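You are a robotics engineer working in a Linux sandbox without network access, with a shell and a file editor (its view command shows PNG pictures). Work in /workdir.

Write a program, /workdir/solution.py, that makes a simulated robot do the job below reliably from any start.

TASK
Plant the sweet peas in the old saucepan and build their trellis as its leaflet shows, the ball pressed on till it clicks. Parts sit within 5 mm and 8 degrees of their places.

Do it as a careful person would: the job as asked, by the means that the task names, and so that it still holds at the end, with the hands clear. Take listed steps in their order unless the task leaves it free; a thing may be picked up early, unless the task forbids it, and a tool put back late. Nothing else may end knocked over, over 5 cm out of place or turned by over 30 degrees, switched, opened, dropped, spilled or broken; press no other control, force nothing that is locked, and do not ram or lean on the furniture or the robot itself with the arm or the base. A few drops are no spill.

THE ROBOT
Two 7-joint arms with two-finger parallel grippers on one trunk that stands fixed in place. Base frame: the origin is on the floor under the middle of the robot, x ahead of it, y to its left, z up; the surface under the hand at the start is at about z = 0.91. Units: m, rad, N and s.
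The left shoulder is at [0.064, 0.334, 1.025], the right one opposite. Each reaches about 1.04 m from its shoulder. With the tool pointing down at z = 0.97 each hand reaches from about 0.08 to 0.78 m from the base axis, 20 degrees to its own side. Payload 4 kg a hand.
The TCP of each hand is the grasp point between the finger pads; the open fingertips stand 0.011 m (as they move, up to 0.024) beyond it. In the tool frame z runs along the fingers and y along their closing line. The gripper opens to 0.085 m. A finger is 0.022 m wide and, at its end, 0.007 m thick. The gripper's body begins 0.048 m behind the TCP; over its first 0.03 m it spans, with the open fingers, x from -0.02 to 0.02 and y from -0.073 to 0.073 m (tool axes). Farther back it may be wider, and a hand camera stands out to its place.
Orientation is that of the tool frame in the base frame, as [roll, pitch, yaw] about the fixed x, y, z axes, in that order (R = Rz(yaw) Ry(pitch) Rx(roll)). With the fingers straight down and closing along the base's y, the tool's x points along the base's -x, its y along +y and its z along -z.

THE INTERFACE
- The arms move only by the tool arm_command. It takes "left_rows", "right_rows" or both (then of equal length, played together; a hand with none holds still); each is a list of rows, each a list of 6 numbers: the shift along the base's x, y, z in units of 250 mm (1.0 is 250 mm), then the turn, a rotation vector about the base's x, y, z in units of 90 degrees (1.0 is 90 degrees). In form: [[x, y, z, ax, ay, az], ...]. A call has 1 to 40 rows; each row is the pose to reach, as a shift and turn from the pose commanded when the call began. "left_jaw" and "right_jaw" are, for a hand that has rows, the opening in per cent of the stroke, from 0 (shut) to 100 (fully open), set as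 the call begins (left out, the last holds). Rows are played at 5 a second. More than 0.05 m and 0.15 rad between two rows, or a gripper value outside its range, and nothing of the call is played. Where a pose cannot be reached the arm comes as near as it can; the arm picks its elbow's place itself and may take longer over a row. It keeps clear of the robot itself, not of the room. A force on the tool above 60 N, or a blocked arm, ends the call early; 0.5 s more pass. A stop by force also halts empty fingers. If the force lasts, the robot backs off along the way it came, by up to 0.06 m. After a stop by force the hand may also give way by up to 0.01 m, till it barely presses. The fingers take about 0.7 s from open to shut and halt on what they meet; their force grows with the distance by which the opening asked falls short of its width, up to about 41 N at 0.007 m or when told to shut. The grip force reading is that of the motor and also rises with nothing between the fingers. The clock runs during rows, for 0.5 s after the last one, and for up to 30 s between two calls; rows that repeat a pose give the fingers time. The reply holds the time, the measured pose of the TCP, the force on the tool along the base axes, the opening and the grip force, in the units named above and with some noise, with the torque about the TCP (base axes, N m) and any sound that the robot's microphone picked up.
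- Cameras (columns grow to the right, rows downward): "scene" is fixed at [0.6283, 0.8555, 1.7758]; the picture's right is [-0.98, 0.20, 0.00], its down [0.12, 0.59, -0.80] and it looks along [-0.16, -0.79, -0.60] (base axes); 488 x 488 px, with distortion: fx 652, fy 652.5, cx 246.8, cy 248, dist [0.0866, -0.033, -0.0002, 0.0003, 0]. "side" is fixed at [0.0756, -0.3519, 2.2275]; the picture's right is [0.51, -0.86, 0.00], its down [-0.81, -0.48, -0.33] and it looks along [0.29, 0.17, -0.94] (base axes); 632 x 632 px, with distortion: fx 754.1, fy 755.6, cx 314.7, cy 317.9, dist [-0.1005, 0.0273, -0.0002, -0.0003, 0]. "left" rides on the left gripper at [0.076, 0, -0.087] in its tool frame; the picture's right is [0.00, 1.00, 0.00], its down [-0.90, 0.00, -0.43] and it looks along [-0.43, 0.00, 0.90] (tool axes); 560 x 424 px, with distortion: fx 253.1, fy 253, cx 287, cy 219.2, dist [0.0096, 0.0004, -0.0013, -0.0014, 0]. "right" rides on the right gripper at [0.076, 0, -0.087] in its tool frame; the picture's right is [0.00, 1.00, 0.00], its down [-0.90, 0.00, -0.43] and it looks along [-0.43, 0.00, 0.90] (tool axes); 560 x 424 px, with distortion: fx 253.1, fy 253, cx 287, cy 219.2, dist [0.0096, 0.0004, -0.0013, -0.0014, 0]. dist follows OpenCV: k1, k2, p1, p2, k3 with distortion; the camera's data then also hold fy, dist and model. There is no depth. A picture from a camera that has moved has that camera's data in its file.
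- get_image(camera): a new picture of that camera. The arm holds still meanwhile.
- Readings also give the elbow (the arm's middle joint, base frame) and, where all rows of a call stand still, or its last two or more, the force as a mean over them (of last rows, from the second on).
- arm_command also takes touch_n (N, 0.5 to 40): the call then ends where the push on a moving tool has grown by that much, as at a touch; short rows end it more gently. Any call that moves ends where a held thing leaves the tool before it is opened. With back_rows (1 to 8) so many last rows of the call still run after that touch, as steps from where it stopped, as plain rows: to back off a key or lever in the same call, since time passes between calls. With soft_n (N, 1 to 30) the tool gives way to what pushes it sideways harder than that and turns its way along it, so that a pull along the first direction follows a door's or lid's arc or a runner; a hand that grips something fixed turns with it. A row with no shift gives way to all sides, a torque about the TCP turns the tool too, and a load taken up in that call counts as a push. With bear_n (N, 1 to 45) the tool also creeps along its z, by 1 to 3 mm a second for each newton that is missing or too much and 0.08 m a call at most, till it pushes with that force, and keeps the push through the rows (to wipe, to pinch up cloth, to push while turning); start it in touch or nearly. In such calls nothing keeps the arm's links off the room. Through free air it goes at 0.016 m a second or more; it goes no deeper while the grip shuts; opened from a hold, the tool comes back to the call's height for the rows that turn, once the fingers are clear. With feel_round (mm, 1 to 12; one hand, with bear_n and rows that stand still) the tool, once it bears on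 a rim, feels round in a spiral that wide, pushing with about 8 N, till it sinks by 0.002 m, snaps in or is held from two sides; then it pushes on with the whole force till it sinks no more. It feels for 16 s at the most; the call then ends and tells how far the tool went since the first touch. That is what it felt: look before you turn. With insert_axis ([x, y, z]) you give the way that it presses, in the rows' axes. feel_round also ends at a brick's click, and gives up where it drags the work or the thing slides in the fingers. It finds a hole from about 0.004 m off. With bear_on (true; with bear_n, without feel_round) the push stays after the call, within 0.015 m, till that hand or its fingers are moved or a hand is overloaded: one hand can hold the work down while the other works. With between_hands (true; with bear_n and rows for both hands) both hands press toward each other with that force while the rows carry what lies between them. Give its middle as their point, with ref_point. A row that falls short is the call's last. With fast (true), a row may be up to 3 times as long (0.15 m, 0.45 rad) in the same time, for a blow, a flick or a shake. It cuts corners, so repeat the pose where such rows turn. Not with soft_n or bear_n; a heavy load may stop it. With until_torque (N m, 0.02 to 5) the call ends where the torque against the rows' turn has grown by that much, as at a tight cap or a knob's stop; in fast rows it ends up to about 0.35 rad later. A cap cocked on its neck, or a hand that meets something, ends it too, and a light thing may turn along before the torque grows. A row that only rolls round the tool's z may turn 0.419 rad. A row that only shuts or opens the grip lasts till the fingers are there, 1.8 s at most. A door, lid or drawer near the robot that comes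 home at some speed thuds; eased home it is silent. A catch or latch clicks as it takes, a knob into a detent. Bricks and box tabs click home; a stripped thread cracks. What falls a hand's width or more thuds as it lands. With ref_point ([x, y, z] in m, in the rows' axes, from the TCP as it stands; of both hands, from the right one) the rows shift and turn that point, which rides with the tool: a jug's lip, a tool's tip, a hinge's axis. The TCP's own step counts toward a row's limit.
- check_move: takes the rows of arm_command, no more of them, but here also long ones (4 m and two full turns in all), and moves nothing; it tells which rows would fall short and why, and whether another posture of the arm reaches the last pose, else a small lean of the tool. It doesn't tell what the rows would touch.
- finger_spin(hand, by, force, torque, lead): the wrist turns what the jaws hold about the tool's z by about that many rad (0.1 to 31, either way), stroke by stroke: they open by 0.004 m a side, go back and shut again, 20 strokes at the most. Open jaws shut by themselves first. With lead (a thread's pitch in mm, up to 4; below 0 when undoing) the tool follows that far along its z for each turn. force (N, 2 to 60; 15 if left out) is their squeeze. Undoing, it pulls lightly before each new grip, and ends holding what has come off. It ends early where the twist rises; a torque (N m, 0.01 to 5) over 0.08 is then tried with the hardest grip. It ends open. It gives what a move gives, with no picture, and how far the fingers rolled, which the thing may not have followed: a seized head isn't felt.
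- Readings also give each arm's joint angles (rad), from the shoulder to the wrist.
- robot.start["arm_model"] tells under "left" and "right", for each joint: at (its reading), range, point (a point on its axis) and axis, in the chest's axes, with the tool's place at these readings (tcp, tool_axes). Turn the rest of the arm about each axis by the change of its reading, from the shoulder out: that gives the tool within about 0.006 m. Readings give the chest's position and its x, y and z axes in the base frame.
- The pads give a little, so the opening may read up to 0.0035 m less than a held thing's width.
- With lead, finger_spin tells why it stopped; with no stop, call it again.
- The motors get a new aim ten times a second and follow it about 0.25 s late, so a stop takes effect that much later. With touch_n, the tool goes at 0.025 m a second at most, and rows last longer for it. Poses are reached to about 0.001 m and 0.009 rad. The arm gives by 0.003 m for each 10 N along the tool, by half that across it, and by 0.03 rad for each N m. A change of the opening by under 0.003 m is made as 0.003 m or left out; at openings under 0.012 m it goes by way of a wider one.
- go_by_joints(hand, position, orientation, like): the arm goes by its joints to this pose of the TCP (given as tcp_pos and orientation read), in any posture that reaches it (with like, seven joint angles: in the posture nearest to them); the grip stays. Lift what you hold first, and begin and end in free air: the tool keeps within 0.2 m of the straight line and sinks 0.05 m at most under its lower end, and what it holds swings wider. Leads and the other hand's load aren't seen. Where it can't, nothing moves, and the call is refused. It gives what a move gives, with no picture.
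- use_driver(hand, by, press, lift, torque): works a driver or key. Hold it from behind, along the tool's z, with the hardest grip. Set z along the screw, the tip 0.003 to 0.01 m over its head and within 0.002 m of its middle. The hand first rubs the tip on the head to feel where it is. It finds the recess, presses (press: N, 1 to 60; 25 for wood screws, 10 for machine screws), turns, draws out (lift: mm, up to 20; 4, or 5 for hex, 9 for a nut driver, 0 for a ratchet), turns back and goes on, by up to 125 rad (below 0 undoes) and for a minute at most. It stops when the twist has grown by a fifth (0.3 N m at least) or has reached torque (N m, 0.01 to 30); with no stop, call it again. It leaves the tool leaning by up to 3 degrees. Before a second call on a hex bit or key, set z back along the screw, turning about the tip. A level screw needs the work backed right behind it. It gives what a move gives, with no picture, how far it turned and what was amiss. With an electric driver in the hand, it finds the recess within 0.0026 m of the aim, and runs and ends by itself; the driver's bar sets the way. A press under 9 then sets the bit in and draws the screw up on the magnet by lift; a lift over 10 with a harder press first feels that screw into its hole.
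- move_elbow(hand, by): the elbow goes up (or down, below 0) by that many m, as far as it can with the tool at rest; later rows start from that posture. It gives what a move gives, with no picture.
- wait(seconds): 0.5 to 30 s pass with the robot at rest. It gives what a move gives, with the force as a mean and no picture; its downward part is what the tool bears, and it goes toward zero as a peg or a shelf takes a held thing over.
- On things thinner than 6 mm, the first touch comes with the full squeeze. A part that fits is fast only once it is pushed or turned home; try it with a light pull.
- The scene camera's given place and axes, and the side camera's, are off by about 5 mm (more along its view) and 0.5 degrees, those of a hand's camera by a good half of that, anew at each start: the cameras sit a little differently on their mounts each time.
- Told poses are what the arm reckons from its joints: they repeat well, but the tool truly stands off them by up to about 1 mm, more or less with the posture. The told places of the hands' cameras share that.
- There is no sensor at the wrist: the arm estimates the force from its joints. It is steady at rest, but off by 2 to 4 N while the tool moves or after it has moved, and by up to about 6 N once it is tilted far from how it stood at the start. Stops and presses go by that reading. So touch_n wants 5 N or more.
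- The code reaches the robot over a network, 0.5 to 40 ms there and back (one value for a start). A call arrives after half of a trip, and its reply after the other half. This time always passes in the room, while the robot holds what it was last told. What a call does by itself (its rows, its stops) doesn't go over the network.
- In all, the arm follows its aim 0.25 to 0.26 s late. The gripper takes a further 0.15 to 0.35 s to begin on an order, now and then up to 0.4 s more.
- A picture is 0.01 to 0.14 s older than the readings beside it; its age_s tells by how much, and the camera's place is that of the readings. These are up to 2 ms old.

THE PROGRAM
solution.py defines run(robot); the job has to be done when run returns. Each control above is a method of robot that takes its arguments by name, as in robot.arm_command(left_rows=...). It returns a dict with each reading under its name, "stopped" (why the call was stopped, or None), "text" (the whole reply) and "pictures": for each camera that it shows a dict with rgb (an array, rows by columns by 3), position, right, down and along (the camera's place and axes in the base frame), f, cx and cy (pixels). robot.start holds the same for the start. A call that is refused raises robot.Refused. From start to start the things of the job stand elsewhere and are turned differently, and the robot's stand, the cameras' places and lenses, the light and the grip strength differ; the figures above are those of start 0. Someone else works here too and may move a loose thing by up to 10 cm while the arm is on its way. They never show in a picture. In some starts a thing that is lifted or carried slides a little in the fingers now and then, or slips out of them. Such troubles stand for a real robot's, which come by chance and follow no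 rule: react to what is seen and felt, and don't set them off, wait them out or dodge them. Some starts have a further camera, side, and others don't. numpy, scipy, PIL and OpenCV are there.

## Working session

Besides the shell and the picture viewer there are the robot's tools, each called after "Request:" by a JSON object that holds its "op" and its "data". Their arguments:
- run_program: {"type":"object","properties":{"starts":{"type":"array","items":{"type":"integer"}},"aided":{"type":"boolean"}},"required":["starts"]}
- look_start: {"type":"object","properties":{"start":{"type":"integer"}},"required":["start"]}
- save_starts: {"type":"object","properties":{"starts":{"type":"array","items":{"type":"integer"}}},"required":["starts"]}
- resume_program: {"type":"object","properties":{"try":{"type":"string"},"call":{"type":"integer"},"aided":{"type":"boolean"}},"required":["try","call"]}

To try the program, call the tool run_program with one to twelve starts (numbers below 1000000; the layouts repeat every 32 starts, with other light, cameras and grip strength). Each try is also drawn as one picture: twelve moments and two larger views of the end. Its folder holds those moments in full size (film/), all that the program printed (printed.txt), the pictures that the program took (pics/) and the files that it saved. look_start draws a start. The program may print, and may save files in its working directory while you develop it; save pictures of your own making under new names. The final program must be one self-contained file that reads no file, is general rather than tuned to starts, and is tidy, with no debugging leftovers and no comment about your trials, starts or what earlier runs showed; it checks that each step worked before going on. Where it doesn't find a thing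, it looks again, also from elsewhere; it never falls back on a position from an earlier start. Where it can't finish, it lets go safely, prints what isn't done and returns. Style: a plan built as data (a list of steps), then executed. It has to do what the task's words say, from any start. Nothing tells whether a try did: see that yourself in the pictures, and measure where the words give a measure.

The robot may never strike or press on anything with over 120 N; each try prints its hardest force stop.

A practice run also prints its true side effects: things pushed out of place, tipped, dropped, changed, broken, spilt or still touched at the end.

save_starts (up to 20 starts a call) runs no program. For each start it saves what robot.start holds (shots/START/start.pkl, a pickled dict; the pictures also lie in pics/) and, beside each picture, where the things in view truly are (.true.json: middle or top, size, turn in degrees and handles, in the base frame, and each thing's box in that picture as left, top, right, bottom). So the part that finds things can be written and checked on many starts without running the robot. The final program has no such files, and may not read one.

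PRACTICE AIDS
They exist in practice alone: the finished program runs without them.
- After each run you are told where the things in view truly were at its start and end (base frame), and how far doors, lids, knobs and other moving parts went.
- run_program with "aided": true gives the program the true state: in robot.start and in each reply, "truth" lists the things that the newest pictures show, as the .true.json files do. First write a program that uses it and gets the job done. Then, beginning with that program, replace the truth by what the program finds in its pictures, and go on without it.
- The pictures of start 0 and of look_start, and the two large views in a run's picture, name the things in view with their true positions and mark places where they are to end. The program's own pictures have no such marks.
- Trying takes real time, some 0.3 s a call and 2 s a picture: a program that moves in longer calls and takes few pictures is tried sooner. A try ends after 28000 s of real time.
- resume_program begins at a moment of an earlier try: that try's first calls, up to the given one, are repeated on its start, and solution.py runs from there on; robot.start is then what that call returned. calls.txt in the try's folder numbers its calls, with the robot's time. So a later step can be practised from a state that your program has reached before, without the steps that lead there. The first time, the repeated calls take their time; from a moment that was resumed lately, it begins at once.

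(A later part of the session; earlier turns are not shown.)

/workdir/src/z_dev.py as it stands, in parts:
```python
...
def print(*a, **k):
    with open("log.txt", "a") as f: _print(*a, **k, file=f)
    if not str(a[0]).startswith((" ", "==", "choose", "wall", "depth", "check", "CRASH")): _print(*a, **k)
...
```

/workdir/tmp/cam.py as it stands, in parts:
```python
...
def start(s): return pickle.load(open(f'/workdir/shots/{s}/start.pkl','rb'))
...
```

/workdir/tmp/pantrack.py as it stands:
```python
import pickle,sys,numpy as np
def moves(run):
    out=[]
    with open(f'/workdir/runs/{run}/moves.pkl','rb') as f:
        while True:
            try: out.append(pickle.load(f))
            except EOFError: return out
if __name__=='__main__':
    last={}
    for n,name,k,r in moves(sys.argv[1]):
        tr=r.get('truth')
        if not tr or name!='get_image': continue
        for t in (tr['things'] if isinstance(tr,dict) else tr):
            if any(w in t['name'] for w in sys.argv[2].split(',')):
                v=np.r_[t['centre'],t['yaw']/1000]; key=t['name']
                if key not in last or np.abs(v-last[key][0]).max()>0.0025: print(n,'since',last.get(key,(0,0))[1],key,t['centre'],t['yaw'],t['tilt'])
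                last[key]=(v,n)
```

Request:
{"op": "run_program", "data": {"starts": [144,145,146,147,148,149,150,151,152,153,154,121], "aided": true}}

```text
start 144: the program ran to its end; ended at 643 s after 451 calls; force stops 0; side effects: none; picture: runs/051_start144/film.png
truly, at the start (base frame, m): old red saucepan middle [0.402, -0.125, 0.962], turned -90.0 degrees; white trellis hoop middle [0.308, -0.442, 0.918], turned -30.0 degrees; sweet pea seedling middle [0.551, -0.168, 0.951], turned -22.0 degrees; blue trellis hoop middle [0.516, 0.044, 0.918], turned -96.0 degrees; sweet pea seedling middle [0.259, -0.18, 0.951], turned 133.0 degrees; beaded cane middle [0.467, -0.462, 1.06], turned -87.0 degrees; sweet pea label middle [0.469, -0.512, 0.962], turned -88.0 degrees; sweet pea seedling middle [0.242, -0.269, 0.951], turned 105.0 degrees; beaded cane middle [0.465, -0.413, 1.06], turned -87.0 degrees; beaded cane middle [0.463, -0.363, 1.06], turned -87.0 degrees; green trellis dome middle [0.343, 0.057, 0.948], turned -100.0 degrees; yellow ball finial middle [0.579, -0.391, 0.925], turned -141.0 degrees; cane rack middle [0.466, -0.437, 0.93], turned -88.0 degrees; trellis leaflet middle [0.716, -0.16, 1.043], turned -90.0 degrees; small pink saucer middle [0.552, 0.23, 0.919], turned -90.0 degrees; bare succulent middle [0.672, 0.17, 0.945], turned -90.0 degrees
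truly, at the end (base frame, m): old red saucepan middle [0.402, -0.125, 0.962], turned -90.0 degrees; white trellis hoop middle [0.404, -0.19, 1.156], turned -90.0 degrees; sweet pea seedling middle [0.422, -0.226, 0.991], turned -23.0 degrees; blue trellis hoop middle [0.406, -0.19, 1.083], turned -90.0 degrees; sweet pea seedling middle [0.423, -0.155, 0.991], turned 136.0 degrees; beaded cane middle [0.37, -0.246, 1.07], turned -39.0 degrees; sweet pea label middle [0.338, -0.227, 0.998], turned -91.0 degrees; sweet pea seedling middle [0.362, -0.19, 0.991], turned 105.0 degrees; beaded cane middle [0.37, -0.135, 1.07], turned -46.0 degrees; beaded cane middle [0.466, -0.19, 1.07], turned -62.0 degrees; green trellis dome middle [0.418, -0.19, 1.237], turned -90.0 degrees; yellow ball finial middle [0.402, -0.19, 1.283], turned -117.0 degrees
All steps are done.

start 145: the program ran to its end; ended at 586 s after 435 calls; force stops 0; side effects: none; picture: runs/051_start145/film.png
truly, at the start (base frame, m): old red saucepan middle [0.457, -0.027, 0.962], turned -88.0 degrees; white trellis hoop middle [0.399, -0.393, 0.918], turned 158.0 degrees; sweet pea seedling middle [0.295, -0.079, 0.951], turned 13.0 degrees; blue trellis hoop middle [0.512, 0.139, 0.918], turned -103.0 degrees; sweet pea seedling middle [0.609, -0.144, 0.951], turned 97.0 degrees; beaded cane middle [0.582, -0.361, 1.06], turned -95.0 degrees; sweet pea label middle [0.577, -0.411, 0.962], turned -95.0 degrees; sweet pea seedling middle [0.308, -0.203, 0.951], turned -12.0 degrees; beaded cane middle [0.586, -0.312, 1.06], turned -95.0 degrees; beaded cane middle [0.591, -0.262, 1.06], turned -95.0 degrees; green trellis dome middle [0.34, 0.143, 0.948], turned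 -90.0 degrees; yellow ball finial middle [0.45, -0.24, 0.925], turned 108.0 degrees; cane rack middle [0.584, -0.336, 0.93], turned -95.0 degrees; trellis leaflet middle [0.766, -0.06, 1.043], turned -90.0 degrees; small pink saucer middle [0.602, 0.33, 0.919], turned -90.0 degrees; bare succulent middle [0.722, 0.27, 0.945], turned -90.0 degrees
truly, at the end (base frame, m): old red saucepan middle [0.457, -0.027, 0.962], turned -88.0 degrees; white trellis hoop middle [0.462, -0.092, 1.156], turned -89.0 degrees; sweet pea seedling middle [0.48, -0.126, 0.991], turned -13.0 degrees; blue trellis hoop middle [0.463, -0.094, 1.083], turned -88.0 degrees; sweet pea seedling middle [0.478, -0.058, 0.991], turned 112.0 degrees; beaded cane middle [0.429, -0.149, 1.07], turned -72.0 degrees; sweet pea label middle [0.396, -0.131, 0.998], turned -88.0 degrees; sweet pea seedling middle [0.419, -0.094, 0.991], turned 2.0 degrees; beaded cane middle [0.426, -0.038, 1.07], turned -42.0 degrees; beaded cane middle [0.523, -0.091, 1.07], turned -88.0 degrees; green trellis dome middle [0.475, -0.092, 1.237], turned -89.0 degrees; yellow ball finial middle [0.459, -0.092, 1.283], turned -134.0 degrees
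All steps are done.

start 146: the program ran to its end; ended at 601 s after 428 calls; force stops 0; side effects: none; picture: runs/051_start146/film.png
truly, at the start (base frame, m): old red saucepan middle [0.452, -0.025, 0.962], turned -90.0 degrees; white trellis hoop middle [0.345, -0.286, 0.918], turned -92.0 degrees; sweet pea seedling middle [0.285, -0.078, 0.951], turned 38.0 degrees; blue trellis hoop middle [0.527, 0.161, 0.918], turned -75.0 degrees; sweet pea seedling middle [0.609, -0.092, 0.951], turned -57.0 degrees; beaded cane middle [0.519, -0.359, 1.06], turned -91.0 degrees; sweet pea label middle [0.518, -0.409, 0.962], turned -91.0 degrees; sweet pea seedling middle [0.324, -0.167, 0.951], turned 3.0 degrees; beaded cane middle [0.519, -0.309, 1.06], turned -91.0 degrees; beaded cane middle [0.52, -0.259, 1.06], turned -91.0 degrees; green trellis dome middle [0.335, 0.126, 0.948], turned -91.0 degrees; yellow ball finial middle [0.606, -0.332, 0.925], turned 119.0 degrees; cane rack middle [0.519, -0.334, 0.93], turned -91.0 degrees; small pink saucer middle [0.602, 0.33, 0.919], turned -90.0 degrees
truly, at the end (base frame, m): old red saucepan middle [0.452, -0.025, 0.962], turned -90.0 degrees; white trellis hoop middle [0.451, -0.092, 1.156], turned 150.0 degrees; sweet pea seedling middle [0.412, -0.091, 0.991], turned 21.0 degrees; blue trellis hoop middle [0.455, -0.089, 1.083], turned -90.0 degrees; sweet pea seedling middle [0.471, -0.126, 0.991], turned -57.0 degrees; beaded cane middle [0.42, -0.145, 1.07], turned -74.0 degrees; sweet pea label middle [0.387, -0.126, 0.997], turned -90.0 degrees; sweet pea seedling middle [0.472, -0.055, 0.991], turned -1.0 degrees; beaded cane middle [0.42, -0.034, 1.07], turned -59.0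 degrees; beaded cane middle [0.516, -0.09, 1.07], turned -61.0 degrees; green trellis dome middle [0.468, -0.09, 1.237], turned -90.0 degrees; yellow ball finial middle [0.452, -0.09, 1.283], turned -114.0 degrees
All steps are done.

start 147: the program ran to its end; ended at 572 s after 339 calls; force stops 0; side effects: none; picture: runs/051_start147/film.png
truly, at the start (base frame, m): old red saucepan middle [0.407, -0.125, 0.962], turned -88.0 degrees; white trellis hoop middle [0.308, -0.521, 0.918], turned -53.0 degrees; sweet pea seedling middle [0.25, -0.295, 0.951], turned 110.0 degrees; blue trellis hoop middle [0.498, 0.023, 0.918], turned -53.0 degrees; sweet pea seedling middle [0.569, -0.161, 0.951], turned -11.0 degrees; beaded cane middle [0.493, -0.459, 1.06], turned -108.0 degrees; sweet pea label middle [0.478, -0.506, 0.962], turned -108.0 degrees; sweet pea seedling middle [0.559, -0.259, 0.951], turned -133.0 degrees; beaded cane middle [0.509, -0.411, 1.06], turned -108.0 degrees; beaded cane middle [0.524, -0.363, 1.06], turned -108.0 degrees; green trellis dome middle [0.285, 0.007, 0.948], turned -88.0 degrees; yellow ball finial middle [0.218, -0.36, 0.925], turned -67.0 degrees; cane rack middle [0.501, -0.435, 0.93], turned -108.0 degrees; trellis leaflet middle [0.715, -0.178, 1.043], turned -90.0 degrees; small pink saucer middle [0.552, 0.23, 0.919], turned -90.0 degrees; bare succulent middle [0.672, 0.17, 0.945], turned -90.0 degrees
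truly, at the end (base frame, m): old red saucepan middle [0.407, -0.125, 0.962], turned -88.0 degrees; white trellis hoop middle [0.308, -0.521, 0.918], turned -53.0 degrees; sweet pea seedling middle [0.37, -0.193, 0.991], turned 138.0 degrees; blue trellis hoop middle [0.498, 0.023, 0.918], turned -53.0 degrees; sweet pea seedling middle [0.428, -0.155, 0.991], turned -8.0 degrees; beaded cane middle [0.493, -0.459, 1.06], turned -108.0 degrees; sweet pea label middle [0.368, -0.442, 0.912], turned -130.0 degrees; sweet pea seedling middle [0.431, -0.226, 0.991], turned -118.0 degrees; beaded cane middle [0.508, -0.411, 1.06], turned -108.0 degrees; beaded cane middle [0.524, -0.363, 1.06], turned -108.0 degrees; green trellis dome middle [0.285, 0.007, 0.948], turned -88.0 degrees; yellow ball finial middle [0.218, -0.36, 0.925], turned -67.0 degrees; cane rack middle [0.501, -0.435, 0.93], turned -108.0 degrees
The label has slipped out of the fingers.
The label is not where it was; looking for it.
Step 'stand the label in its slot': the fingers did not close on the label.
Step 'stand the label in its slot': the fingers did not close on the label.
Step 'stand the label in its slot': the fingers did not close on the label.
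Step 'stand the label in its slot': the fingers did not close on the label.
Step 'stand the label in its slot': the fingers did not close on the label.
Giving up: step 'stand the label in its slot' keeps failing.
Not done: stand the label in its slot; stand cane 1 in its ferrule; stand cane 2 in its ferrule; stand cane 3 in its ferrule; slide on the blue hoop; slide on the white hoop; set the dome on the canes; press on the ball.

start 148: the program ran to its end; ended at 626 s after 442 calls; force stops 0; side effects: none; picture: runs/051_start148/film.png
truly, at the start (base frame, m): old red saucepan middle [0.402, -0.125, 0.962], turned -90.0 degrees; white trellis hoop middle [0.292, -0.467, 0.918], turned 135.0 degrees; sweet pea seedling middle [0.549, -0.261, 0.951], turned 56.0 degrees; blue trellis hoop middle [0.496, 0.038, 0.918], turned -113.0 degrees; sweet pea seedling middle [0.239, -0.244, 0.951], turned 151.0 degrees; beaded cane middle [0.477, -0.449, 1.06], turned -81.0 degrees; sweet pea label middle [0.485, -0.498, 0.962], turned -81.0 degrees; sweet pea seedling middle [0.258, -0.118, 0.951], turned -120.0 degrees; beaded cane middle [0.469, -0.399, 1.06], turned -81.0 degrees; beaded cane middle [0.461, -0.35, 1.06], turned -81.0 degrees; green trellis dome middle [0.29, 0.019, 0.948], turned -95.0 degrees; yellow ball finial middle [0.317, -0.333, 0.925], turned 90.0 degrees; cane rack middle [0.473, -0.424, 0.93], turned -81.0 degrees; trellis leaflet middle [0.713, -0.156, 1.043], turned -90.0 degrees; bare succulent middle [0.672, 0.17, 0.945], turned -90.0 degrees; small pink saucer middle [0.552, 0.23, 0.919], turned -90.0 degrees
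truly, at the end (base frame, m): old red saucepan middle [0.402, -0.125, 0.962], turned -90.0 degrees; white trellis hoop middle [0.404, -0.19, 1.156], turned -90.0 degrees; sweet pea seedling middle [0.42, -0.224, 0.991], turned 67.0 degrees; blue trellis hoop middle [0.4, -0.193, 1.083], turned 149.0 degrees; sweet pea seedling middle [0.361, -0.19, 0.991], turned 148.0 degrees; beaded cane middle [0.37, -0.246, 1.07], turned -44.0 degrees; sweet pea label middle [0.338, -0.226, 0.998], turned -92.0 degrees; sweet pea seedling middle [0.422, -0.157, 0.991], turned -151.0 degrees; beaded cane middle [0.37, -0.135, 1.07], turned -29.0 degrees; beaded cane middle [0.466, -0.19, 1.07], turned -62.0 degrees; green trellis dome middle [0.418, -0.19, 1.237], turned -90.0 degrees; yellow ball finial middle [0.402, -0.19, 1.283], turned 178.0 degrees
All steps are done.

start 149: the program ran to its end; ended at 751 s after 495 calls; force stops 0; side effects: none; picture: runs/051_start149/film.png
truly, at the start (base frame, m): old red saucepan middle [0.502, -0.075, 0.962], turned -90.0 degrees; white trellis hoop middle [0.371, -0.367, 0.918], turned 174.0 degrees; sweet pea seedling middle [0.362, -0.071, 0.951], turned -92.0 degrees; blue trellis hoop middle [0.611, 0.108, 0.918], turned -78.0 degrees; sweet pea seedling middle [0.643, -0.257, 0.951], turned -111.0 degrees; beaded cane middle [0.524, -0.437, 1.06], turned -99.0 degrees; sweet pea label middle [0.516, -0.486, 0.962], turned -99.0 degrees; sweet pea seedling middle [0.644, -0.334, 0.951], turned -145.0 degrees; beaded cane middle [0.532, -0.388, 1.06], turned -99.0 degrees; beaded cane middle [0.54, -0.338, 1.06], turned -99.0 degrees; green trellis dome middle [0.392, 0.063, 0.948], turned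 -88.0 degrees; yellow ball finial middle [0.332, -0.225, 0.925], turned 77.0 degrees; cane rack middle [0.528, -0.412, 0.93], turned -99.0 degrees
truly, at the end (base frame, m): old red saucepan middle [0.502, -0.075, 0.962], turned -90.0 degrees; white trellis hoop middle [0.504, -0.14, 1.156], turned -90.0 degrees; sweet pea seedling middle [0.521, -0.105, 0.991], turned -106.0 degrees; blue trellis hoop middle [0.504, -0.14, 1.083], turned -89.0 degrees; sweet pea seedling middle [0.521, -0.176, 0.991], turned -98.0 degrees; beaded cane middle [0.47, -0.196, 1.07], turned -59.0 degrees; sweet pea label middle [0.438, -0.177, 0.998], turned -90.0 degrees; sweet pea seedling middle [0.462, -0.139, 0.991], turned -118.0 degrees; beaded cane middle [0.47, -0.085, 1.07], turned -45.0 degrees; beaded cane middle [0.566, -0.14, 1.07], turned -76.0 degrees; green trellis dome middle [0.517, -0.141, 1.237], turned -90.0 degrees; yellow ball finial middle [0.501, -0.141, 1.283], turned -145.0 degrees
The label has slipped out of the fingers.
All steps are done.

start 150: the program ran to its end; ended at 619 s after 439 calls; force stops 0; side effects: none; picture: runs/051_start150/film.png
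truly, at the start (base frame, m): old red saucepan middle [0.452, -0.025, 0.962], turned -90.0 degrees; white trellis hoop middle [0.329, -0.388, 0.918], turned 78.0 degrees; sweet pea seedling middle [0.291, -0.191, 0.951], turned 169.0 degrees; blue trellis hoop middle [0.511, 0.092, 0.918], turned -83.0 degrees; sweet pea seedling middle [0.369, -0.245, 0.951], turned 92.0 degrees; beaded cane middle [0.494, -0.384, 1.06], turned -101.0 degrees; sweet pea label middle [0.484, -0.433, 0.962], turned -102.0 degrees; sweet pea seedling middle [0.626, -0.24, 0.951], turned -31.0 degrees; beaded cane middle [0.504, -0.335, 1.06], turned -101.0 degrees; beaded cane middle [0.514, -0.286, 1.06], turned -101.0 degrees; green trellis dome middle [0.345, 0.145, 0.948], turned -92.0 degrees; yellow ball finial middle [0.296, -0.078, 0.925], turned -13.0 degrees; cane rack middle [0.499, -0.36, 0.93], turned -102.0 degrees; trellis leaflet middle [0.766, -0.06, 1.043], turned -90.0 degrees; small pink saucer middle [0.602, 0.33, 0.919], turned -90.0 degrees
truly, at the end (base frame, m): old red saucepan middle [0.452, -0.025, 0.962], turned -90.0 degrees; white trellis hoop middle [0.451, -0.092, 1.156], turned 151.0 degrees; sweet pea seedling middle [0.474, -0.125, 0.991], turned 166.0 degrees; blue trellis hoop middle [0.453, -0.09, 1.083], turned -89.0 degrees; sweet pea seedling middle [0.471, -0.056, 0.991], turned 104.0 degrees; beaded cane middle [0.42, -0.146, 1.07], turned -75.0 degrees; sweet pea label middle [0.388, -0.127, 0.998], turned -93.0 degrees; sweet pea seedling middle [0.411, -0.089, 0.991], turned 0.0 degrees; beaded cane middle [0.42, -0.035, 1.07], turned -59.0 degrees; beaded cane middle [0.516, -0.09, 1.07], turned -75.0 degrees; green trellis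 dome middle [0.444, -0.103, 1.237], turned 151.0 degrees; yellow ball finial middle [0.452, -0.089, 1.283], turned -127.0 degrees
The white hoop is not where it was; looking for it.
All steps are done.

start 151: the program ran to its end; ended at 611 s after 436 calls; force stops 0; side effects: none; picture: runs/051_start151/film.png
truly, at the start (base frame, m): old red saucepan middle [0.456, -0.022, 0.962], turned -89.0 degrees; white trellis hoop middle [0.327, -0.401, 0.918], turned -88.0 degrees; sweet pea seedling middle [0.307, -0.043, 0.951], turned 3.0 degrees; blue trellis hoop middle [0.546, 0.099, 0.918], turned -99.0 degrees; sweet pea seedling middle [0.362, -0.218, 0.951], turned 105.0 degrees; beaded cane middle [0.494, -0.386, 1.06], turned -107.0 degrees; sweet pea label middle [0.479, -0.434, 0.962], turned -107.0 degrees; sweet pea seedling middle [0.304, -0.156, 0.951], turned 9.0 degrees; beaded cane middle [0.509, -0.339, 1.06], turned -107.0 degrees; beaded cane middle [0.524, -0.291, 1.06], turned -107.0 degrees; green trellis dome middle [0.35, 0.107, 0.948], turned -94.0 degrees; yellow ball finial middle [0.275, -0.099, 0.925], turned 174.0 degrees; cane rack middle [0.502, -0.362, 0.93], turned -107.0 degrees; trellis leaflet middle [0.766, -0.06, 1.043], turned -90.0 degrees; small pink saucer middle [0.602, 0.33, 0.919], turned -90.0 degrees; bare succulent middle [0.722, 0.27, 0.945], turned -90.0 degrees
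truly, at the end (base frame, m): old red saucepan middle [0.456, -0.022, 0.962], turned -90.0 degrees; white trellis hoop middle [0.456, -0.085, 1.156], turned 30.0 degrees; sweet pea seedling middle [0.475, -0.052, 0.991], turned -9.0 degrees; blue trellis hoop middle [0.46, -0.088, 1.083], turned -89.0 degrees; sweet pea seedling middle [0.477, -0.121, 0.991], turned 107.0 degrees; beaded cane middle [0.426, -0.143, 1.07], turned -74.0 degrees; sweet pea label middle [0.394, -0.124, 0.998], turned -90.0 degrees; sweet pea seedling middle [0.417, -0.087, 0.991], turned 14.0 degrees; beaded cane middle [0.425, -0.032, 1.07], turned -44.0 degrees; beaded cane middle [0.521, -0.086, 1.07], turned -77.0 degrees; green trellis dome middle [0.473, -0.086, 1.237], turned -89.0 degrees; yellow ball finial middle [0.457, -0.086, 1.283], turned 179.0 degrees
All steps are done.

start 152: the program ran to its end; ended at 580 s after 428 calls; force stops 0; side effects: none; picture: runs/051_start152/film.png
truly, at the start (base frame, m): old red saucepan middle [0.5, -0.045, 0.962], turned -89.0 degrees; white trellis hoop middle [0.351, -0.352, 0.918], turned -111.0 degrees; sweet pea seedling middle [0.307, -0.02, 0.951], turned -90.0 degrees; blue trellis hoop middle [0.529, 0.162, 0.918], turned -73.0 degrees; sweet pea seedling middle [0.34, -0.098, 0.951], turned 167.0 degrees; beaded cane middle [0.512, -0.345, 1.06], turned -90.0 degrees; sweet pea label middle [0.512, -0.395, 0.962], turned -90.0 degrees; sweet pea seedling middle [0.665, -0.316, 0.951], turned 155.0 degrees; beaded cane middle [0.512, -0.295, 1.06], turned -90.0 degrees; beaded cane middle [0.512, -0.245, 1.06], turned -90.0 degrees; green trellis dome middle [0.346, 0.12, 0.948], turned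 -87.0 degrees; yellow ball finial middle [0.354, -0.159, 0.925], turned 100.0 degrees; cane rack middle [0.512, -0.32, 0.93], turned -90.0 degrees; small pink saucer middle [0.602, 0.33, 0.919], turned -90.0 degrees
truly, at the end (base frame, m): old red saucepan middle [0.5, -0.045, 0.962], turned -89.0 degrees; white trellis hoop middle [0.5, -0.113, 1.156], turned 151.0 degrees; sweet pea seedling middle [0.521, -0.145, 0.991], turned -125.0 degrees; blue trellis hoop middle [0.504, -0.112, 1.083], turned -89.0 degrees; sweet pea seedling middle [0.52, -0.077, 0.991], turned 161.0 degrees; beaded cane middle [0.47, -0.167, 1.07], turned -73.0 degrees; sweet pea label middle [0.437, -0.148, 0.998], turned -89.0 degrees; sweet pea seedling middle [0.461, -0.111, 0.991], turned -173.0 degrees; beaded cane middle [0.468, -0.056, 1.07], turned -59.0 degrees; beaded cane middle [0.565, -0.11, 1.07], turned -74.0 degrees; green trellis dome middle [0.493, -0.124, 1.237], turned 151.0 degrees; yellow ball finial middle [0.501, -0.11, 1.283], turned -168.0 degrees
All steps are done.

start 153: the program ran to its end; ended at 642 s after 454 calls; force stops 0; side effects: none; picture: runs/051_start153/film.png
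truly, at the start (base frame, m): old red saucepan middle [0.469, -0.033, 0.962], turned -96.0 degrees; white trellis hoop middle [0.365, -0.37, 0.918], turned 53.0 degrees; sweet pea seedling middle [0.31, -0.019, 0.951], turned -96.0 degrees; blue trellis hoop middle [0.565, 0.081, 0.918], turned -85.0 degrees; sweet pea seedling middle [0.319, -0.087, 0.951], turned -87.0 degrees; beaded cane middle [0.538, -0.366, 1.06], turned -82.0 degrees; sweet pea label middle [0.545, -0.415, 0.962], turned -82.0 degrees; sweet pea seedling middle [0.338, -0.235, 0.951], turned 90.0 degrees; beaded cane middle [0.532, -0.316, 1.06], turned -82.0 degrees; beaded cane middle [0.525, -0.267, 1.06], turned -82.0 degrees; green trellis dome middle [0.4, 0.163, 0.948], turned -104.0 degrees; yellow ball finial middle [0.323, -0.175, 0.925], turned -13.0 degrees; cane rack middle [0.535, -0.341, 0.93], turned -82.0 degrees; trellis leaflet middle [0.76, -0.044, 1.043], turned -90.0 degrees; small pink saucer middle [0.602, 0.33, 0.919], turned -90.0 degrees; bare succulent middle [0.722, 0.27, 0.945], turned -90.0 degrees
truly, at the end (base frame, m): old red saucepan middle [0.469, -0.033, 0.962], turned -96.0 degrees; white trellis hoop middle [0.461, -0.099, 1.156], turned 144.0 degrees; sweet pea seedling middle [0.477, -0.135, 0.991], turned -129.0 degrees; blue trellis hoop middle [0.465, -0.099, 1.083], turned -97.0 degrees; sweet pea seedling middle [0.487, -0.065, 0.991], turned -86.0 degrees; beaded cane middle [0.424, -0.149, 1.07], turned -66.0 degrees; sweet pea label middle [0.395, -0.127, 0.998], turned -97.0 degrees; sweet pea seedling middle [0.422, -0.094, 0.991], turned 104.0 degrees; beaded cane middle [0.436, -0.039, 1.07], turned -36.0 degrees; beaded cane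 middle [0.526, -0.104, 1.07], turned -51.0 degrees; green trellis dome middle [0.478, -0.098, 1.237], turned -96.0 degrees; yellow ball finial middle [0.462, -0.097, 1.283], turned -151.0 degrees
All steps are done.

start 154: the program ran to its end; ended at 609 s after 432 calls; force stops 0; side effects: none; picture: runs/051_start154/film.png
truly, at the start (base frame, m): old red saucepan middle [0.52, -0.044, 0.962], turned -90.0 degrees; white trellis hoop middle [0.436, -0.325, 0.918], turned -82.0 degrees; sweet pea seedling middle [0.375, -0.159, 0.951], turned -5.0 degrees; blue trellis hoop middle [0.62, 0.112, 0.918], turned -91.0 degrees; sweet pea seedling middle [0.329, -0.068, 0.951], turned -88.0 degrees; beaded cane middle [0.588, -0.361, 1.06], turned -83.0 degrees; sweet pea label middle [0.594, -0.41, 0.962], turned -83.0 degrees; sweet pea seedling middle [0.666, -0.158, 0.951], turned 89.0 degrees; beaded cane middle [0.581, -0.311, 1.06], turned -83.0 degrees; beaded cane middle [0.575, -0.261, 1.06], turned -83.0 degrees; green trellis dome middle [0.462, 0.169, 0.948], turned -84.0 degrees; yellow ball finial middle [0.318, -0.312, 0.925], turned -86.0 degrees; cane rack middle [0.585, -0.336, 0.93], turned -83.0 degrees
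truly, at the end (base frame, m): old red saucepan middle [0.52, -0.044, 0.962], turned -90.0 degrees; white trellis hoop middle [0.519, -0.111, 1.156], turned 150.0 degrees; sweet pea seedling middle [0.541, -0.073, 0.991], turned 0.0 degrees; blue trellis hoop middle [0.524, -0.108, 1.083], turned -91.0 degrees; sweet pea seedling middle [0.479, -0.108, 0.991], turned -105.0 degrees; beaded cane middle [0.487, -0.164, 1.07], turned -60.0 degrees; sweet pea label middle [0.456, -0.144, 0.998], turned -92.0 degrees; sweet pea seedling middle [0.539, -0.143, 0.991], turned 104.0 degrees; beaded cane middle [0.488, -0.053, 1.07], turned -45.0 degrees; beaded cane middle [0.584, -0.11, 1.07], turned -56.0 degrees; green trellis dome middle [0.536, -0.108, 1.237], turned -90.0 degrees; yellow ball finial middle [0.52, -0.108, 1.283], turned -178.0 degrees; trellis leaflet middle [0.816, -0.06, 1.043], turned -90.0 degrees
All steps are done.

start 121: the program ran to its end; ended at 823 s after 529 calls; force stops 0; side effects: none; picture: runs/051_start121/film.png
truly, at the start (base frame, m): old red saucepan middle [0.469, -0.033, 0.962], turned -96.0 degrees; white trellis hoop middle [0.365, -0.37, 0.918], turned 53.0 degrees; sweet pea seedling middle [0.31, -0.019, 0.951], turned -96.0 degrees; blue trellis hoop middle [0.566, 0.081, 0.918], turned -85.0 degrees; sweet pea seedling middle [0.319, -0.087, 0.951], turned -87.0 degrees; beaded cane middle [0.538, -0.366, 1.06], turned -82.0 degrees; sweet pea label middle [0.545, -0.415, 0.962], turned -82.0 degrees; sweet pea seedling middle [0.338, -0.236, 0.951], turned 90.0 degrees; beaded cane middle [0.532, -0.316, 1.06], turned -82.0 degrees; beaded cane middle [0.525, -0.267, 1.06], turned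 -82.0 degrees; green trellis dome middle [0.4, 0.163, 0.948], turned -104.0 degrees; yellow ball finial middle [0.323, -0.175, 0.925], turned -13.0 degrees; cane rack middle [0.535, -0.341, 0.93], turned -82.0 degrees; small pink saucer middle [0.602, 0.33, 0.919], turned -90.0 degrees; trellis leaflet middle [0.76, -0.045, 1.043], turned -90.0 degrees
truly, at the end (base frame, m): old red saucepan middle [0.469, -0.033, 0.962], turned -96.0 degrees; white trellis hoop middle [0.46, -0.099, 1.156], turned 144.0 degrees; sweet pea seedling middle [0.476, -0.135, 0.991], turned -126.0 degrees; blue trellis hoop middle [0.464, -0.099, 1.083], turned -95.0 degrees; sweet pea seedling middle [0.485, -0.064, 0.991], turned -97.0 degrees; beaded cane middle [0.424, -0.149, 1.07], turned -65.0 degrees; sweet pea label middle [0.395, -0.126, 0.998], turned 83.0 degrees; sweet pea seedling middle [0.421, -0.094, 0.991], turned 98.0 degrees; beaded cane middle [0.436, -0.039, 1.07], turned 5.0 degrees; beaded cane middle [0.526, -0.104, 1.07], turned -52.0 degrees; green trellis dome middle [0.478, -0.099, 1.237], turned -95.0 degrees; yellow ball finial middle [0.462, -0.098, 1.283], turned -160.0 degrees
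The label has slipped out of the fingers.
All steps are done.
```

```bash
cd /workdir; for r in runs/0[2-5]*_start*; do grep -q FORCED $r/log.txt 2>/dev/null || grep -hE "has slipped out|has slid" $r/log.txt 2>/dev/null | sed -E "s/.*[Tt]he ([a-z]+( hoop)?)( [0-9])? has (slipped|slid).*/\1 \4/" | sort -u; done | sort | uniq -c; ls -d runs/0[2-5]*_start* | wc -l; awk '/^choose label/{c=1} c==1' runs/051_start147/log.txt | cut -c1-170 | head -60; python3 tmp/show.py 051_start147 '2[0-4]*_confirm'
```

```text
      5 ball slid
      1 ball slipped
      3 blue hoop slid
      5 cane slid
      2 cane slipped
     15 dome slid
      1 dome slipped
     13 label slid
     12 label slipped
      1 seedling slipped
      7 white hoop slid
      2 white hoop slipped
186
choose label right aside False leeway 0 w 0.016 tilt 32 az 0 above 0 at [ 0.4789 -0.5066  0.915 ]
  #146 t214 r arm jaw=35 p[ 0.3699 -0.1911  1.058 ] F[ 1.4 -0.9  1.3] w0.0296 g0  
  fit 150_confirm_55: ? [-0.2 0.5 0.1|0.1 0.0 0.2] 526/586
  #152 t224 r arm touch=8 p[ 0.4679 -0.5028  1.016 ] F[ 2.3 -2.7  1.2] w0.0296 g0  
  #153 t225 r arm jaw=17 p[ 0.4679 -0.5027  1.0162] F[ 2.4 -2.5  1.4] w0.0160 g18  
  #155 t228 r arm jaw=0 p[ 0.4686 -0.5033  1.0665] F[ 4.8 -1.8  1.4] w0.0160 g41  
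  #157 t232 r go_  p[ 0.4018 -0.336   1.1382] F[ 3.9 -1.   0.6] w0.0000 g27 stopped (right hand): the held thing left the tool  heard: thud
The label has slipped out of the fingers.
  #159 t234 r arm jaw=27 p[ 0.4015 -0.3362  1.1392] F[ 4.  -1.2  1.1] w0.0228 g0  
  #160 t235 r arm touch=8 p[ 0.4015 -0.3362  1.1392] F[ 3.9 -1.2  1.1] w0.0228 g0  
  fit 169_confirm_56: LABEL [0.1 0.0 0.0|-0.0 0.0 -0.0] 65/65,90/90,12/12
   False label: err[0.7 0.6 -0.0] true z[0.91, 0.915] tilt 90 yaw -97.0 (mine -249.0)
== label done at call 169 t 248 cpu 44
choose label right aside True leeway 0 w 0.016 tilt 75 az 0 above 0 at [ 0.4038 -0.3316  0.9122]
  #170 t255 r arm jaw=35 p[ 0.4148 -0.269   1.1488] F[ 2.3 -0.8  1.4] w0.0300 g0  
  fit 175_confirm_57: LABEL [0.2 0.2 -0.0|-0.0 -0.2 0.3] 164/164
  #177 t265 r arm touch=8 p[ 0.3304 -0.3217  0.9366] F[ 1.8 -1.7  0.9] w0.0300 g0  
  #178 t266 r arm jaw=0 p[ 0.3305 -0.3216  0.9369] F[ 2.1 -1.5  1.7] w0.0160 g41  
  #183 t305 r arm touch=6 p[ 0.3294 -0.3496  0.9372] F[ 2.2 -1.2  0.1] w0.0160 g41 stopped in row 6 (right hand): TOUCH 
  #184 t306 r arm touch=6 p[ 0.3297 -0.3499  0.9372] F[ 1.9 -1.4  0.1] w0.0160 g41 stopped in row 1 (right hand): TOUCH 
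  #186 t309 r arm jaw=27 p[ 0.3298 -0.35    0.938 ] F[ 1.  -0.8  0.2] w0.0228 g0  
  #187 t311 r arm touch=8 p[ 0.3203 -0.3423  0.9816] F[ 1.9 -2.1 -0.1] w0.0228 g0  
  fit 195_confirm_58: LABEL [-0.0 -0.0 -0.0|-0.0 -0.1 0.0] 162/163,72/73,45/61
   False label: err[1.5 0.3 -0.4] true z[0.91, 0.915] tilt 90 yaw -130.0 (mine -115.3)
== label done at call 195 t 323 cpu 98
choose label right aside True leeway 0 w 0.016 tilt 75 az 0 above 0 at [ 0.3867 -0.3977  0.9122]
  #196 t333 r arm jaw=35 p[ 0.3266 -0.2432  1.0792] F[ 2.5 -0.3  2.7] w0.0296 g0  
  fit 201_confirm_59: LABEL [0.1 -0.2 0.0|0.0 0.0 0.7] 2/165
The label is not where it was; looking for it.
choose label left aside False leeway 0 w 0.0044 tilt 75 az 90 above 0 at [0.2774 0.1694 0.918 ]
  #212 t360 l arm jaw=22 p[0.2971 0.1105 1.041 ] F[2.3 1.5 0.7] w0.0181 g0  
  fit 218_confirm_60: LABEL [-1.2 0.7 0.0|-0.5 -0.4 -0.1] 130/159
  #220 t373 l arm touch=8 p[0.2123 0.1019 0.9427] F[-0.1  1.7  1.9] w0.0181 g0  
  #221 t375 l arm jaw=0 p[0.2122 0.1019 0.9426] F[-0.1  1.7  1.8] w0.0000 g33  
  #222 t376 l arm jaw=22 p[0.2122 0.1019 0.9427] F[-0.2  1.7  1.8] w0.0181 g0  
Step 'stand the label in its slot': the fingers did not close on the label.
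choose label left aside False leeway 0 w 0.0044 tilt 75 az 90 above 0 at [0.2366 0.1283 0.9176]
  #237 t402 l arm jaw=22 p[0.3052 0.1244 1.0417] F[1.1 2.6 1.2] w0.0181 g0  
  fit 243_confirm_61: LABEL [0.1 -0.0 0.0|0.0 -0.0 0.2] 115/159
  #245 t415 l arm touch=8 p[0.2996 0.2028 0.9416] F[ 1.3 -1.7  0. ] w0.0181 g0  
  #246 t416 l arm jaw=0 p[0.3007 0.2025 0.9413] F[ 1.1 -2.1 -0.7] w0.0000 g33  
  #247 t417 l arm jaw=22 p[0.3007 0.2024 0.9414] F[ 1.1 -2.1 -0.8] w0.0181 g0  
Step 'stand the label in its slot': the fingers did not close on the label.
choose label left aside False leeway 0 w 0.0044 tilt 75 az 90 above 0 at [0.3027 0.2046 0.918 ]
  #265 t451 l arm jaw=22 p[0.2994 0.2891 0.9693] F[ 3.4 -1.7 -4.1] w0.0181 g0  
  fit 271_confirm_62: LABEL [0.3 -1.3 0.0|-0.4 -0.4 0.2] 111/159
  #273 t463 l arm touch=8 p[0.2407 0.1313 0.9418] F[-0.7  2.1  0.8] w0.0181 g0  
  #274 t464 l arm jaw=0 p[0.2407 0.1313 0.9419] F[-0.7  2.1  0.8] w0.0000 g33  
  #275 t466 l arm jaw=22 p[0.2407 0.1313 0.9419] F[-0.8  2.1  0.8] w0.0181 g0  
Step 'stand the label in its slot': the fingers did not close on the label.
choose label left aside False leeway 0 w 0.0044 tilt 75 az 90 above 0 at [0.2402 0.1315 0.9177]
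  #287 t486 l arm jaw=22 p[0.31   0.1289 1.0415] F[ 1.4  2.4 -0.9] w0.0181 g0  
  fit 293_confirm_63: LABEL [-0.2 -0.1 0.0|0.0 -0.0 -0.2] 112/160
  #295 t500 l arm touch=8 p[0.3003 0.2031 0.9412] F[ 1.4 -0.8 -0.7] w0.0181 g0  
  #296 t501 l arm jaw=0 p[0.3008 0.2031 0.9413] F[ 1.7 -1.6 -0.2] w0.0000 g33  
  #297 t502 l arm jaw=22 p[0.3008 0.2031 0.9413] F[ 1.7 -1.7 -0.2] w0.0181 g0  
Step 'stand the label in its slot': the fingers did not close on the label.
choose label left aside False leeway 0 w 0.0044 tilt 75 az 90 above 0 at [0.3025 0.2041 0.918 ]
  #315 t536 l arm jaw=22 p[0.2995 0.2891 0.9694] F[ 2.2 -1.1 -3.8] w0.0181 g0  
  fit 320_confirm_64: LABEL [0.8 -0.8 0.0|-0.0 0.1 0.0] 111/159
```

View /workdir/tmp/a.png

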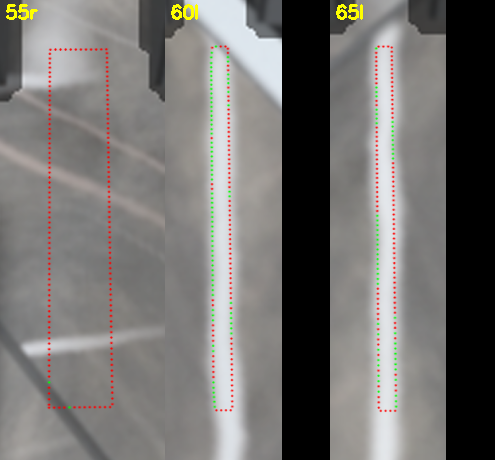

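```bash
cd /workdir/tmp; cat > sl.py <<'EOF'
from pantrack import moves
import glob,re,numpy as np
for log in sorted(glob.glob('/workdir/runs/0[2-5]*_start*/log.txt')):
    L=open(log).read()
    if 'FORCED' in L: continue
    for m in re.finditer(r'The (.*) has slipped out',L):
        ch=re.findall(r'choose (.*) at',L[:m.start()])
        run=log.split('/')[-2]; n=int(re.findall(r'#(\d+)',L[m.end():])[0])
        M=[x for x in moves(run) if x[0]<n and x[1]!='get_image']
        h='right' if ' right ' in ch[-1] else 'left'
        M=M[-9:]
        print(run,ch[-1].replace('aside False leeway','lw'),'|',' '.join(f"{x[1][0]}{1000*x[3][h+'_width']:.1f}" for x in M if (x[2].get('hand')==h or h+'_rows' in x[2])))
EOF
python3 sl.py | cut -c1-200; cd ..; grep -h "^choose label" runs/0[3-5]*_start*/log.txt | awk '{print $11,$13}' | sort | uniq -c | sort -rn | head -14
```

```text
022_start0 label right lw 0.004 w 0.016 tilt 50 az -25 above 0 | a16.3 a16.3 a16.3 a16.3 a16.3 a5.1 a5.1
022_start7 cane 1 right lw 0 w 0.008 tilt 60 az 0 above 0 | a22.8 a22.8 g22.8 g22.8 a23.1 a22.8 a7.5 a0.0 a0.0
023_start0 label right lw 0.004 w 0.016 tilt 50 az -25 above 0 | a16.3 a16.3 a16.3 a16.3 a15.7 a0.0 a0.0
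023_start1 label right lw 0 w 0.016 tilt 50 az -20 above 0 | a16.4 a16.1 a16.1 a16.1 a16.1 a16.1 a15.6 a5.2 a5.2
030_start65 white hoop right lw 0 w 0.0186 tilt 40 az -90 above 1 | g30.8 g30.8 g30.8 a30.8 a30.8 a18.1 a18.8 g0.0 a0.0
034_start140 white hoop right lw 0 w 0.007 tilt 20 az -60 above 1 | g20.8 g20.8 a20.8 a20.8 a6.7 a6.7 g0.0 a0.0
036_start195 label right lw 0 w 0.016 tilt 56 az -20 above 0 | a30.1 a16.7 a16.7 g16.7 g16.7 g16.7 g16.7 g5.2 a4.9
037_start224 label right lw 0.004 w 0.016 tilt 50 az -25 above 0 | a30.1 a16.3 a16.3 g16.3 g16.3 g16.3 g5.1 a5.1
037_start233 label right lw 0 w 0.016 tilt 56 az -10 above 0 | g29.6 a29.6 a29.6 a16.4 a16.4 g16.4 g0.0
042_start259 seedling 1 right lw 0 w 0.038 tilt 0 az 0 above 0 | g52.0 g52.0 g52.0 g52.0 a52.0 a52.0 a37.6 a30.8 a30.8
042_start267 ball right aside True leeway 0 w 0.0395 tilt 90 az 0 above 0 | g53.9 g53.9 a53.9 a53.9 a39.1 a39.1 g39.1 g7.1 a0.0
043_start266 cane 3 right lw 0 w 0.008 tilt 60 az 0 above 0 | a21.7 g21.7 g21.7 g21.7 a21.7 a21.7 a8.0 a0.0 a0.0
043_start289 label right lw 0 w 0.016 tilt 50 az -20 above 0 | a30.1 a16.7 a16.7 a16.7 g16.7 g16.7 g16.7 g5.2 a5.2
043_start291 label right lw 0 w 0.016 tilt 56 az -20 above 0 | a30.4 a16.7 a16.7 a16.7 g16.7 g16.7 g4.9 a4.9
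048_start352 label right lw 0.004 w 0.016 tilt 50 az -25 above 0 | g16.4 g16.4 g16.4 g16.4 g16.4 g16.4 g16.4 g5.2 a5.2
050_start120 dome left lw 0 w 0.007 tilt 45 az 180 above 0 | g20.7 g20.7 g20.7 g20.7 a20.7 a20.7 a6.8 a0.0 a0.0
051_start121 label right lw 0 w 0.016 tilt 44 az -10 above 0 | a16.4 a16.4 g16.4 g16.4 g16.4 g16.4 g16.4 g0.0 a0.0
051_start147 label right lw 0 w 0.016 tilt 32 az 0 above 0 | g29.6 a29.6 a29.6 a16.0 a16.0 a16.0 g16.0 g0.0 a0.0
051_start149 label right lw 0 w 0.016 tilt 44 az -5 above 0 | g16.4 g16.4 g16.4 g16.4 g16.4 g16.4 g16.4 g0.0 a0.0
     50 75 0
     39 44 0
     13 38 -5
     11 44 -10
     10 45 0
     10 38 0
      9 44 -5
      8 75 90
      8 50 -25
      7 55 0
      7 32 0
      6 56 -20
      5 50 -20
      5 50 -10
```

```bash
cd /workdir && wc -l src/*.py && cat tmp/build.sh && ls tmp | head -80
```

```text
   106 src/a_geometry.py
   124 src/b_shapes.py
   308 src/c_vision.py
   136 src/d_arm.py
    85 src/e_room.py
   376 src/f_mover.py
   163 src/g_plan.py
   287 src/h_eyes.py
   502 src/i_job.py
   132 src/z_dev.py
  2219 total
#!/bin/bash
# build.sh            -> tmp/sol.py only
# build.sh dev [state.pkl] -> solution.py with the dev logger ; build.sh final -> clean solution.py
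cd /workdir; cat src/[a-y]_*.py > tmp/sol.py
if [ "$1" = dev ]; then cat tmp/sol.py src/z_dev.py > solution.py
  if [ -n "$2" ]; then echo "RESUME = '$(base64 -w0 $2)'" >> solution.py; fi
  if [ -f tmp/extra.py ]; then cat tmp/extra.py >> solution.py; fi
fi
if [ "$1" = final ]; then cp tmp/sol.py solution.py; fi
a.png
arm0.py
b.png
build.sh
cam.py
cc.py
cc2.py
cc3.py
col.py
crop.py
dev.py
dev_backup.py
diag.py
drift.pkl
drift.py
dry.sh
drysum.sh
dur.pkl
dur.py
e1.py
e2.py
e3.py
e30.py
e31.py
e32.py
e33.py
e34.py
e35.py
e36.py
e37.py
e38.py
e39.py
e4.py
e40.py
e41.py
e42.py
e43.py
e44.py
e45.py
e46.py
e47.py
e5.py
e50.py
e51.py
e52.py
e53.py
e54.py
e6.py
ed.py
extra_drops.py
extra_edge.py
extra_label.py
extra_trap.py
f1.txt
f2.txt
fake.py
griperr.py
hs.py
hs2.py
hs3.py
kin.py
ld.py
le.py
le2.py
le3.py
lf.py
lib0.py
lib1.py
mkstate.py
mont.py
o1.txt
o2.txt
pantrack.py
qual.py
refus.py
replay.py
s1.txt
s2.txt
scene_0.png
scene_1.png
```

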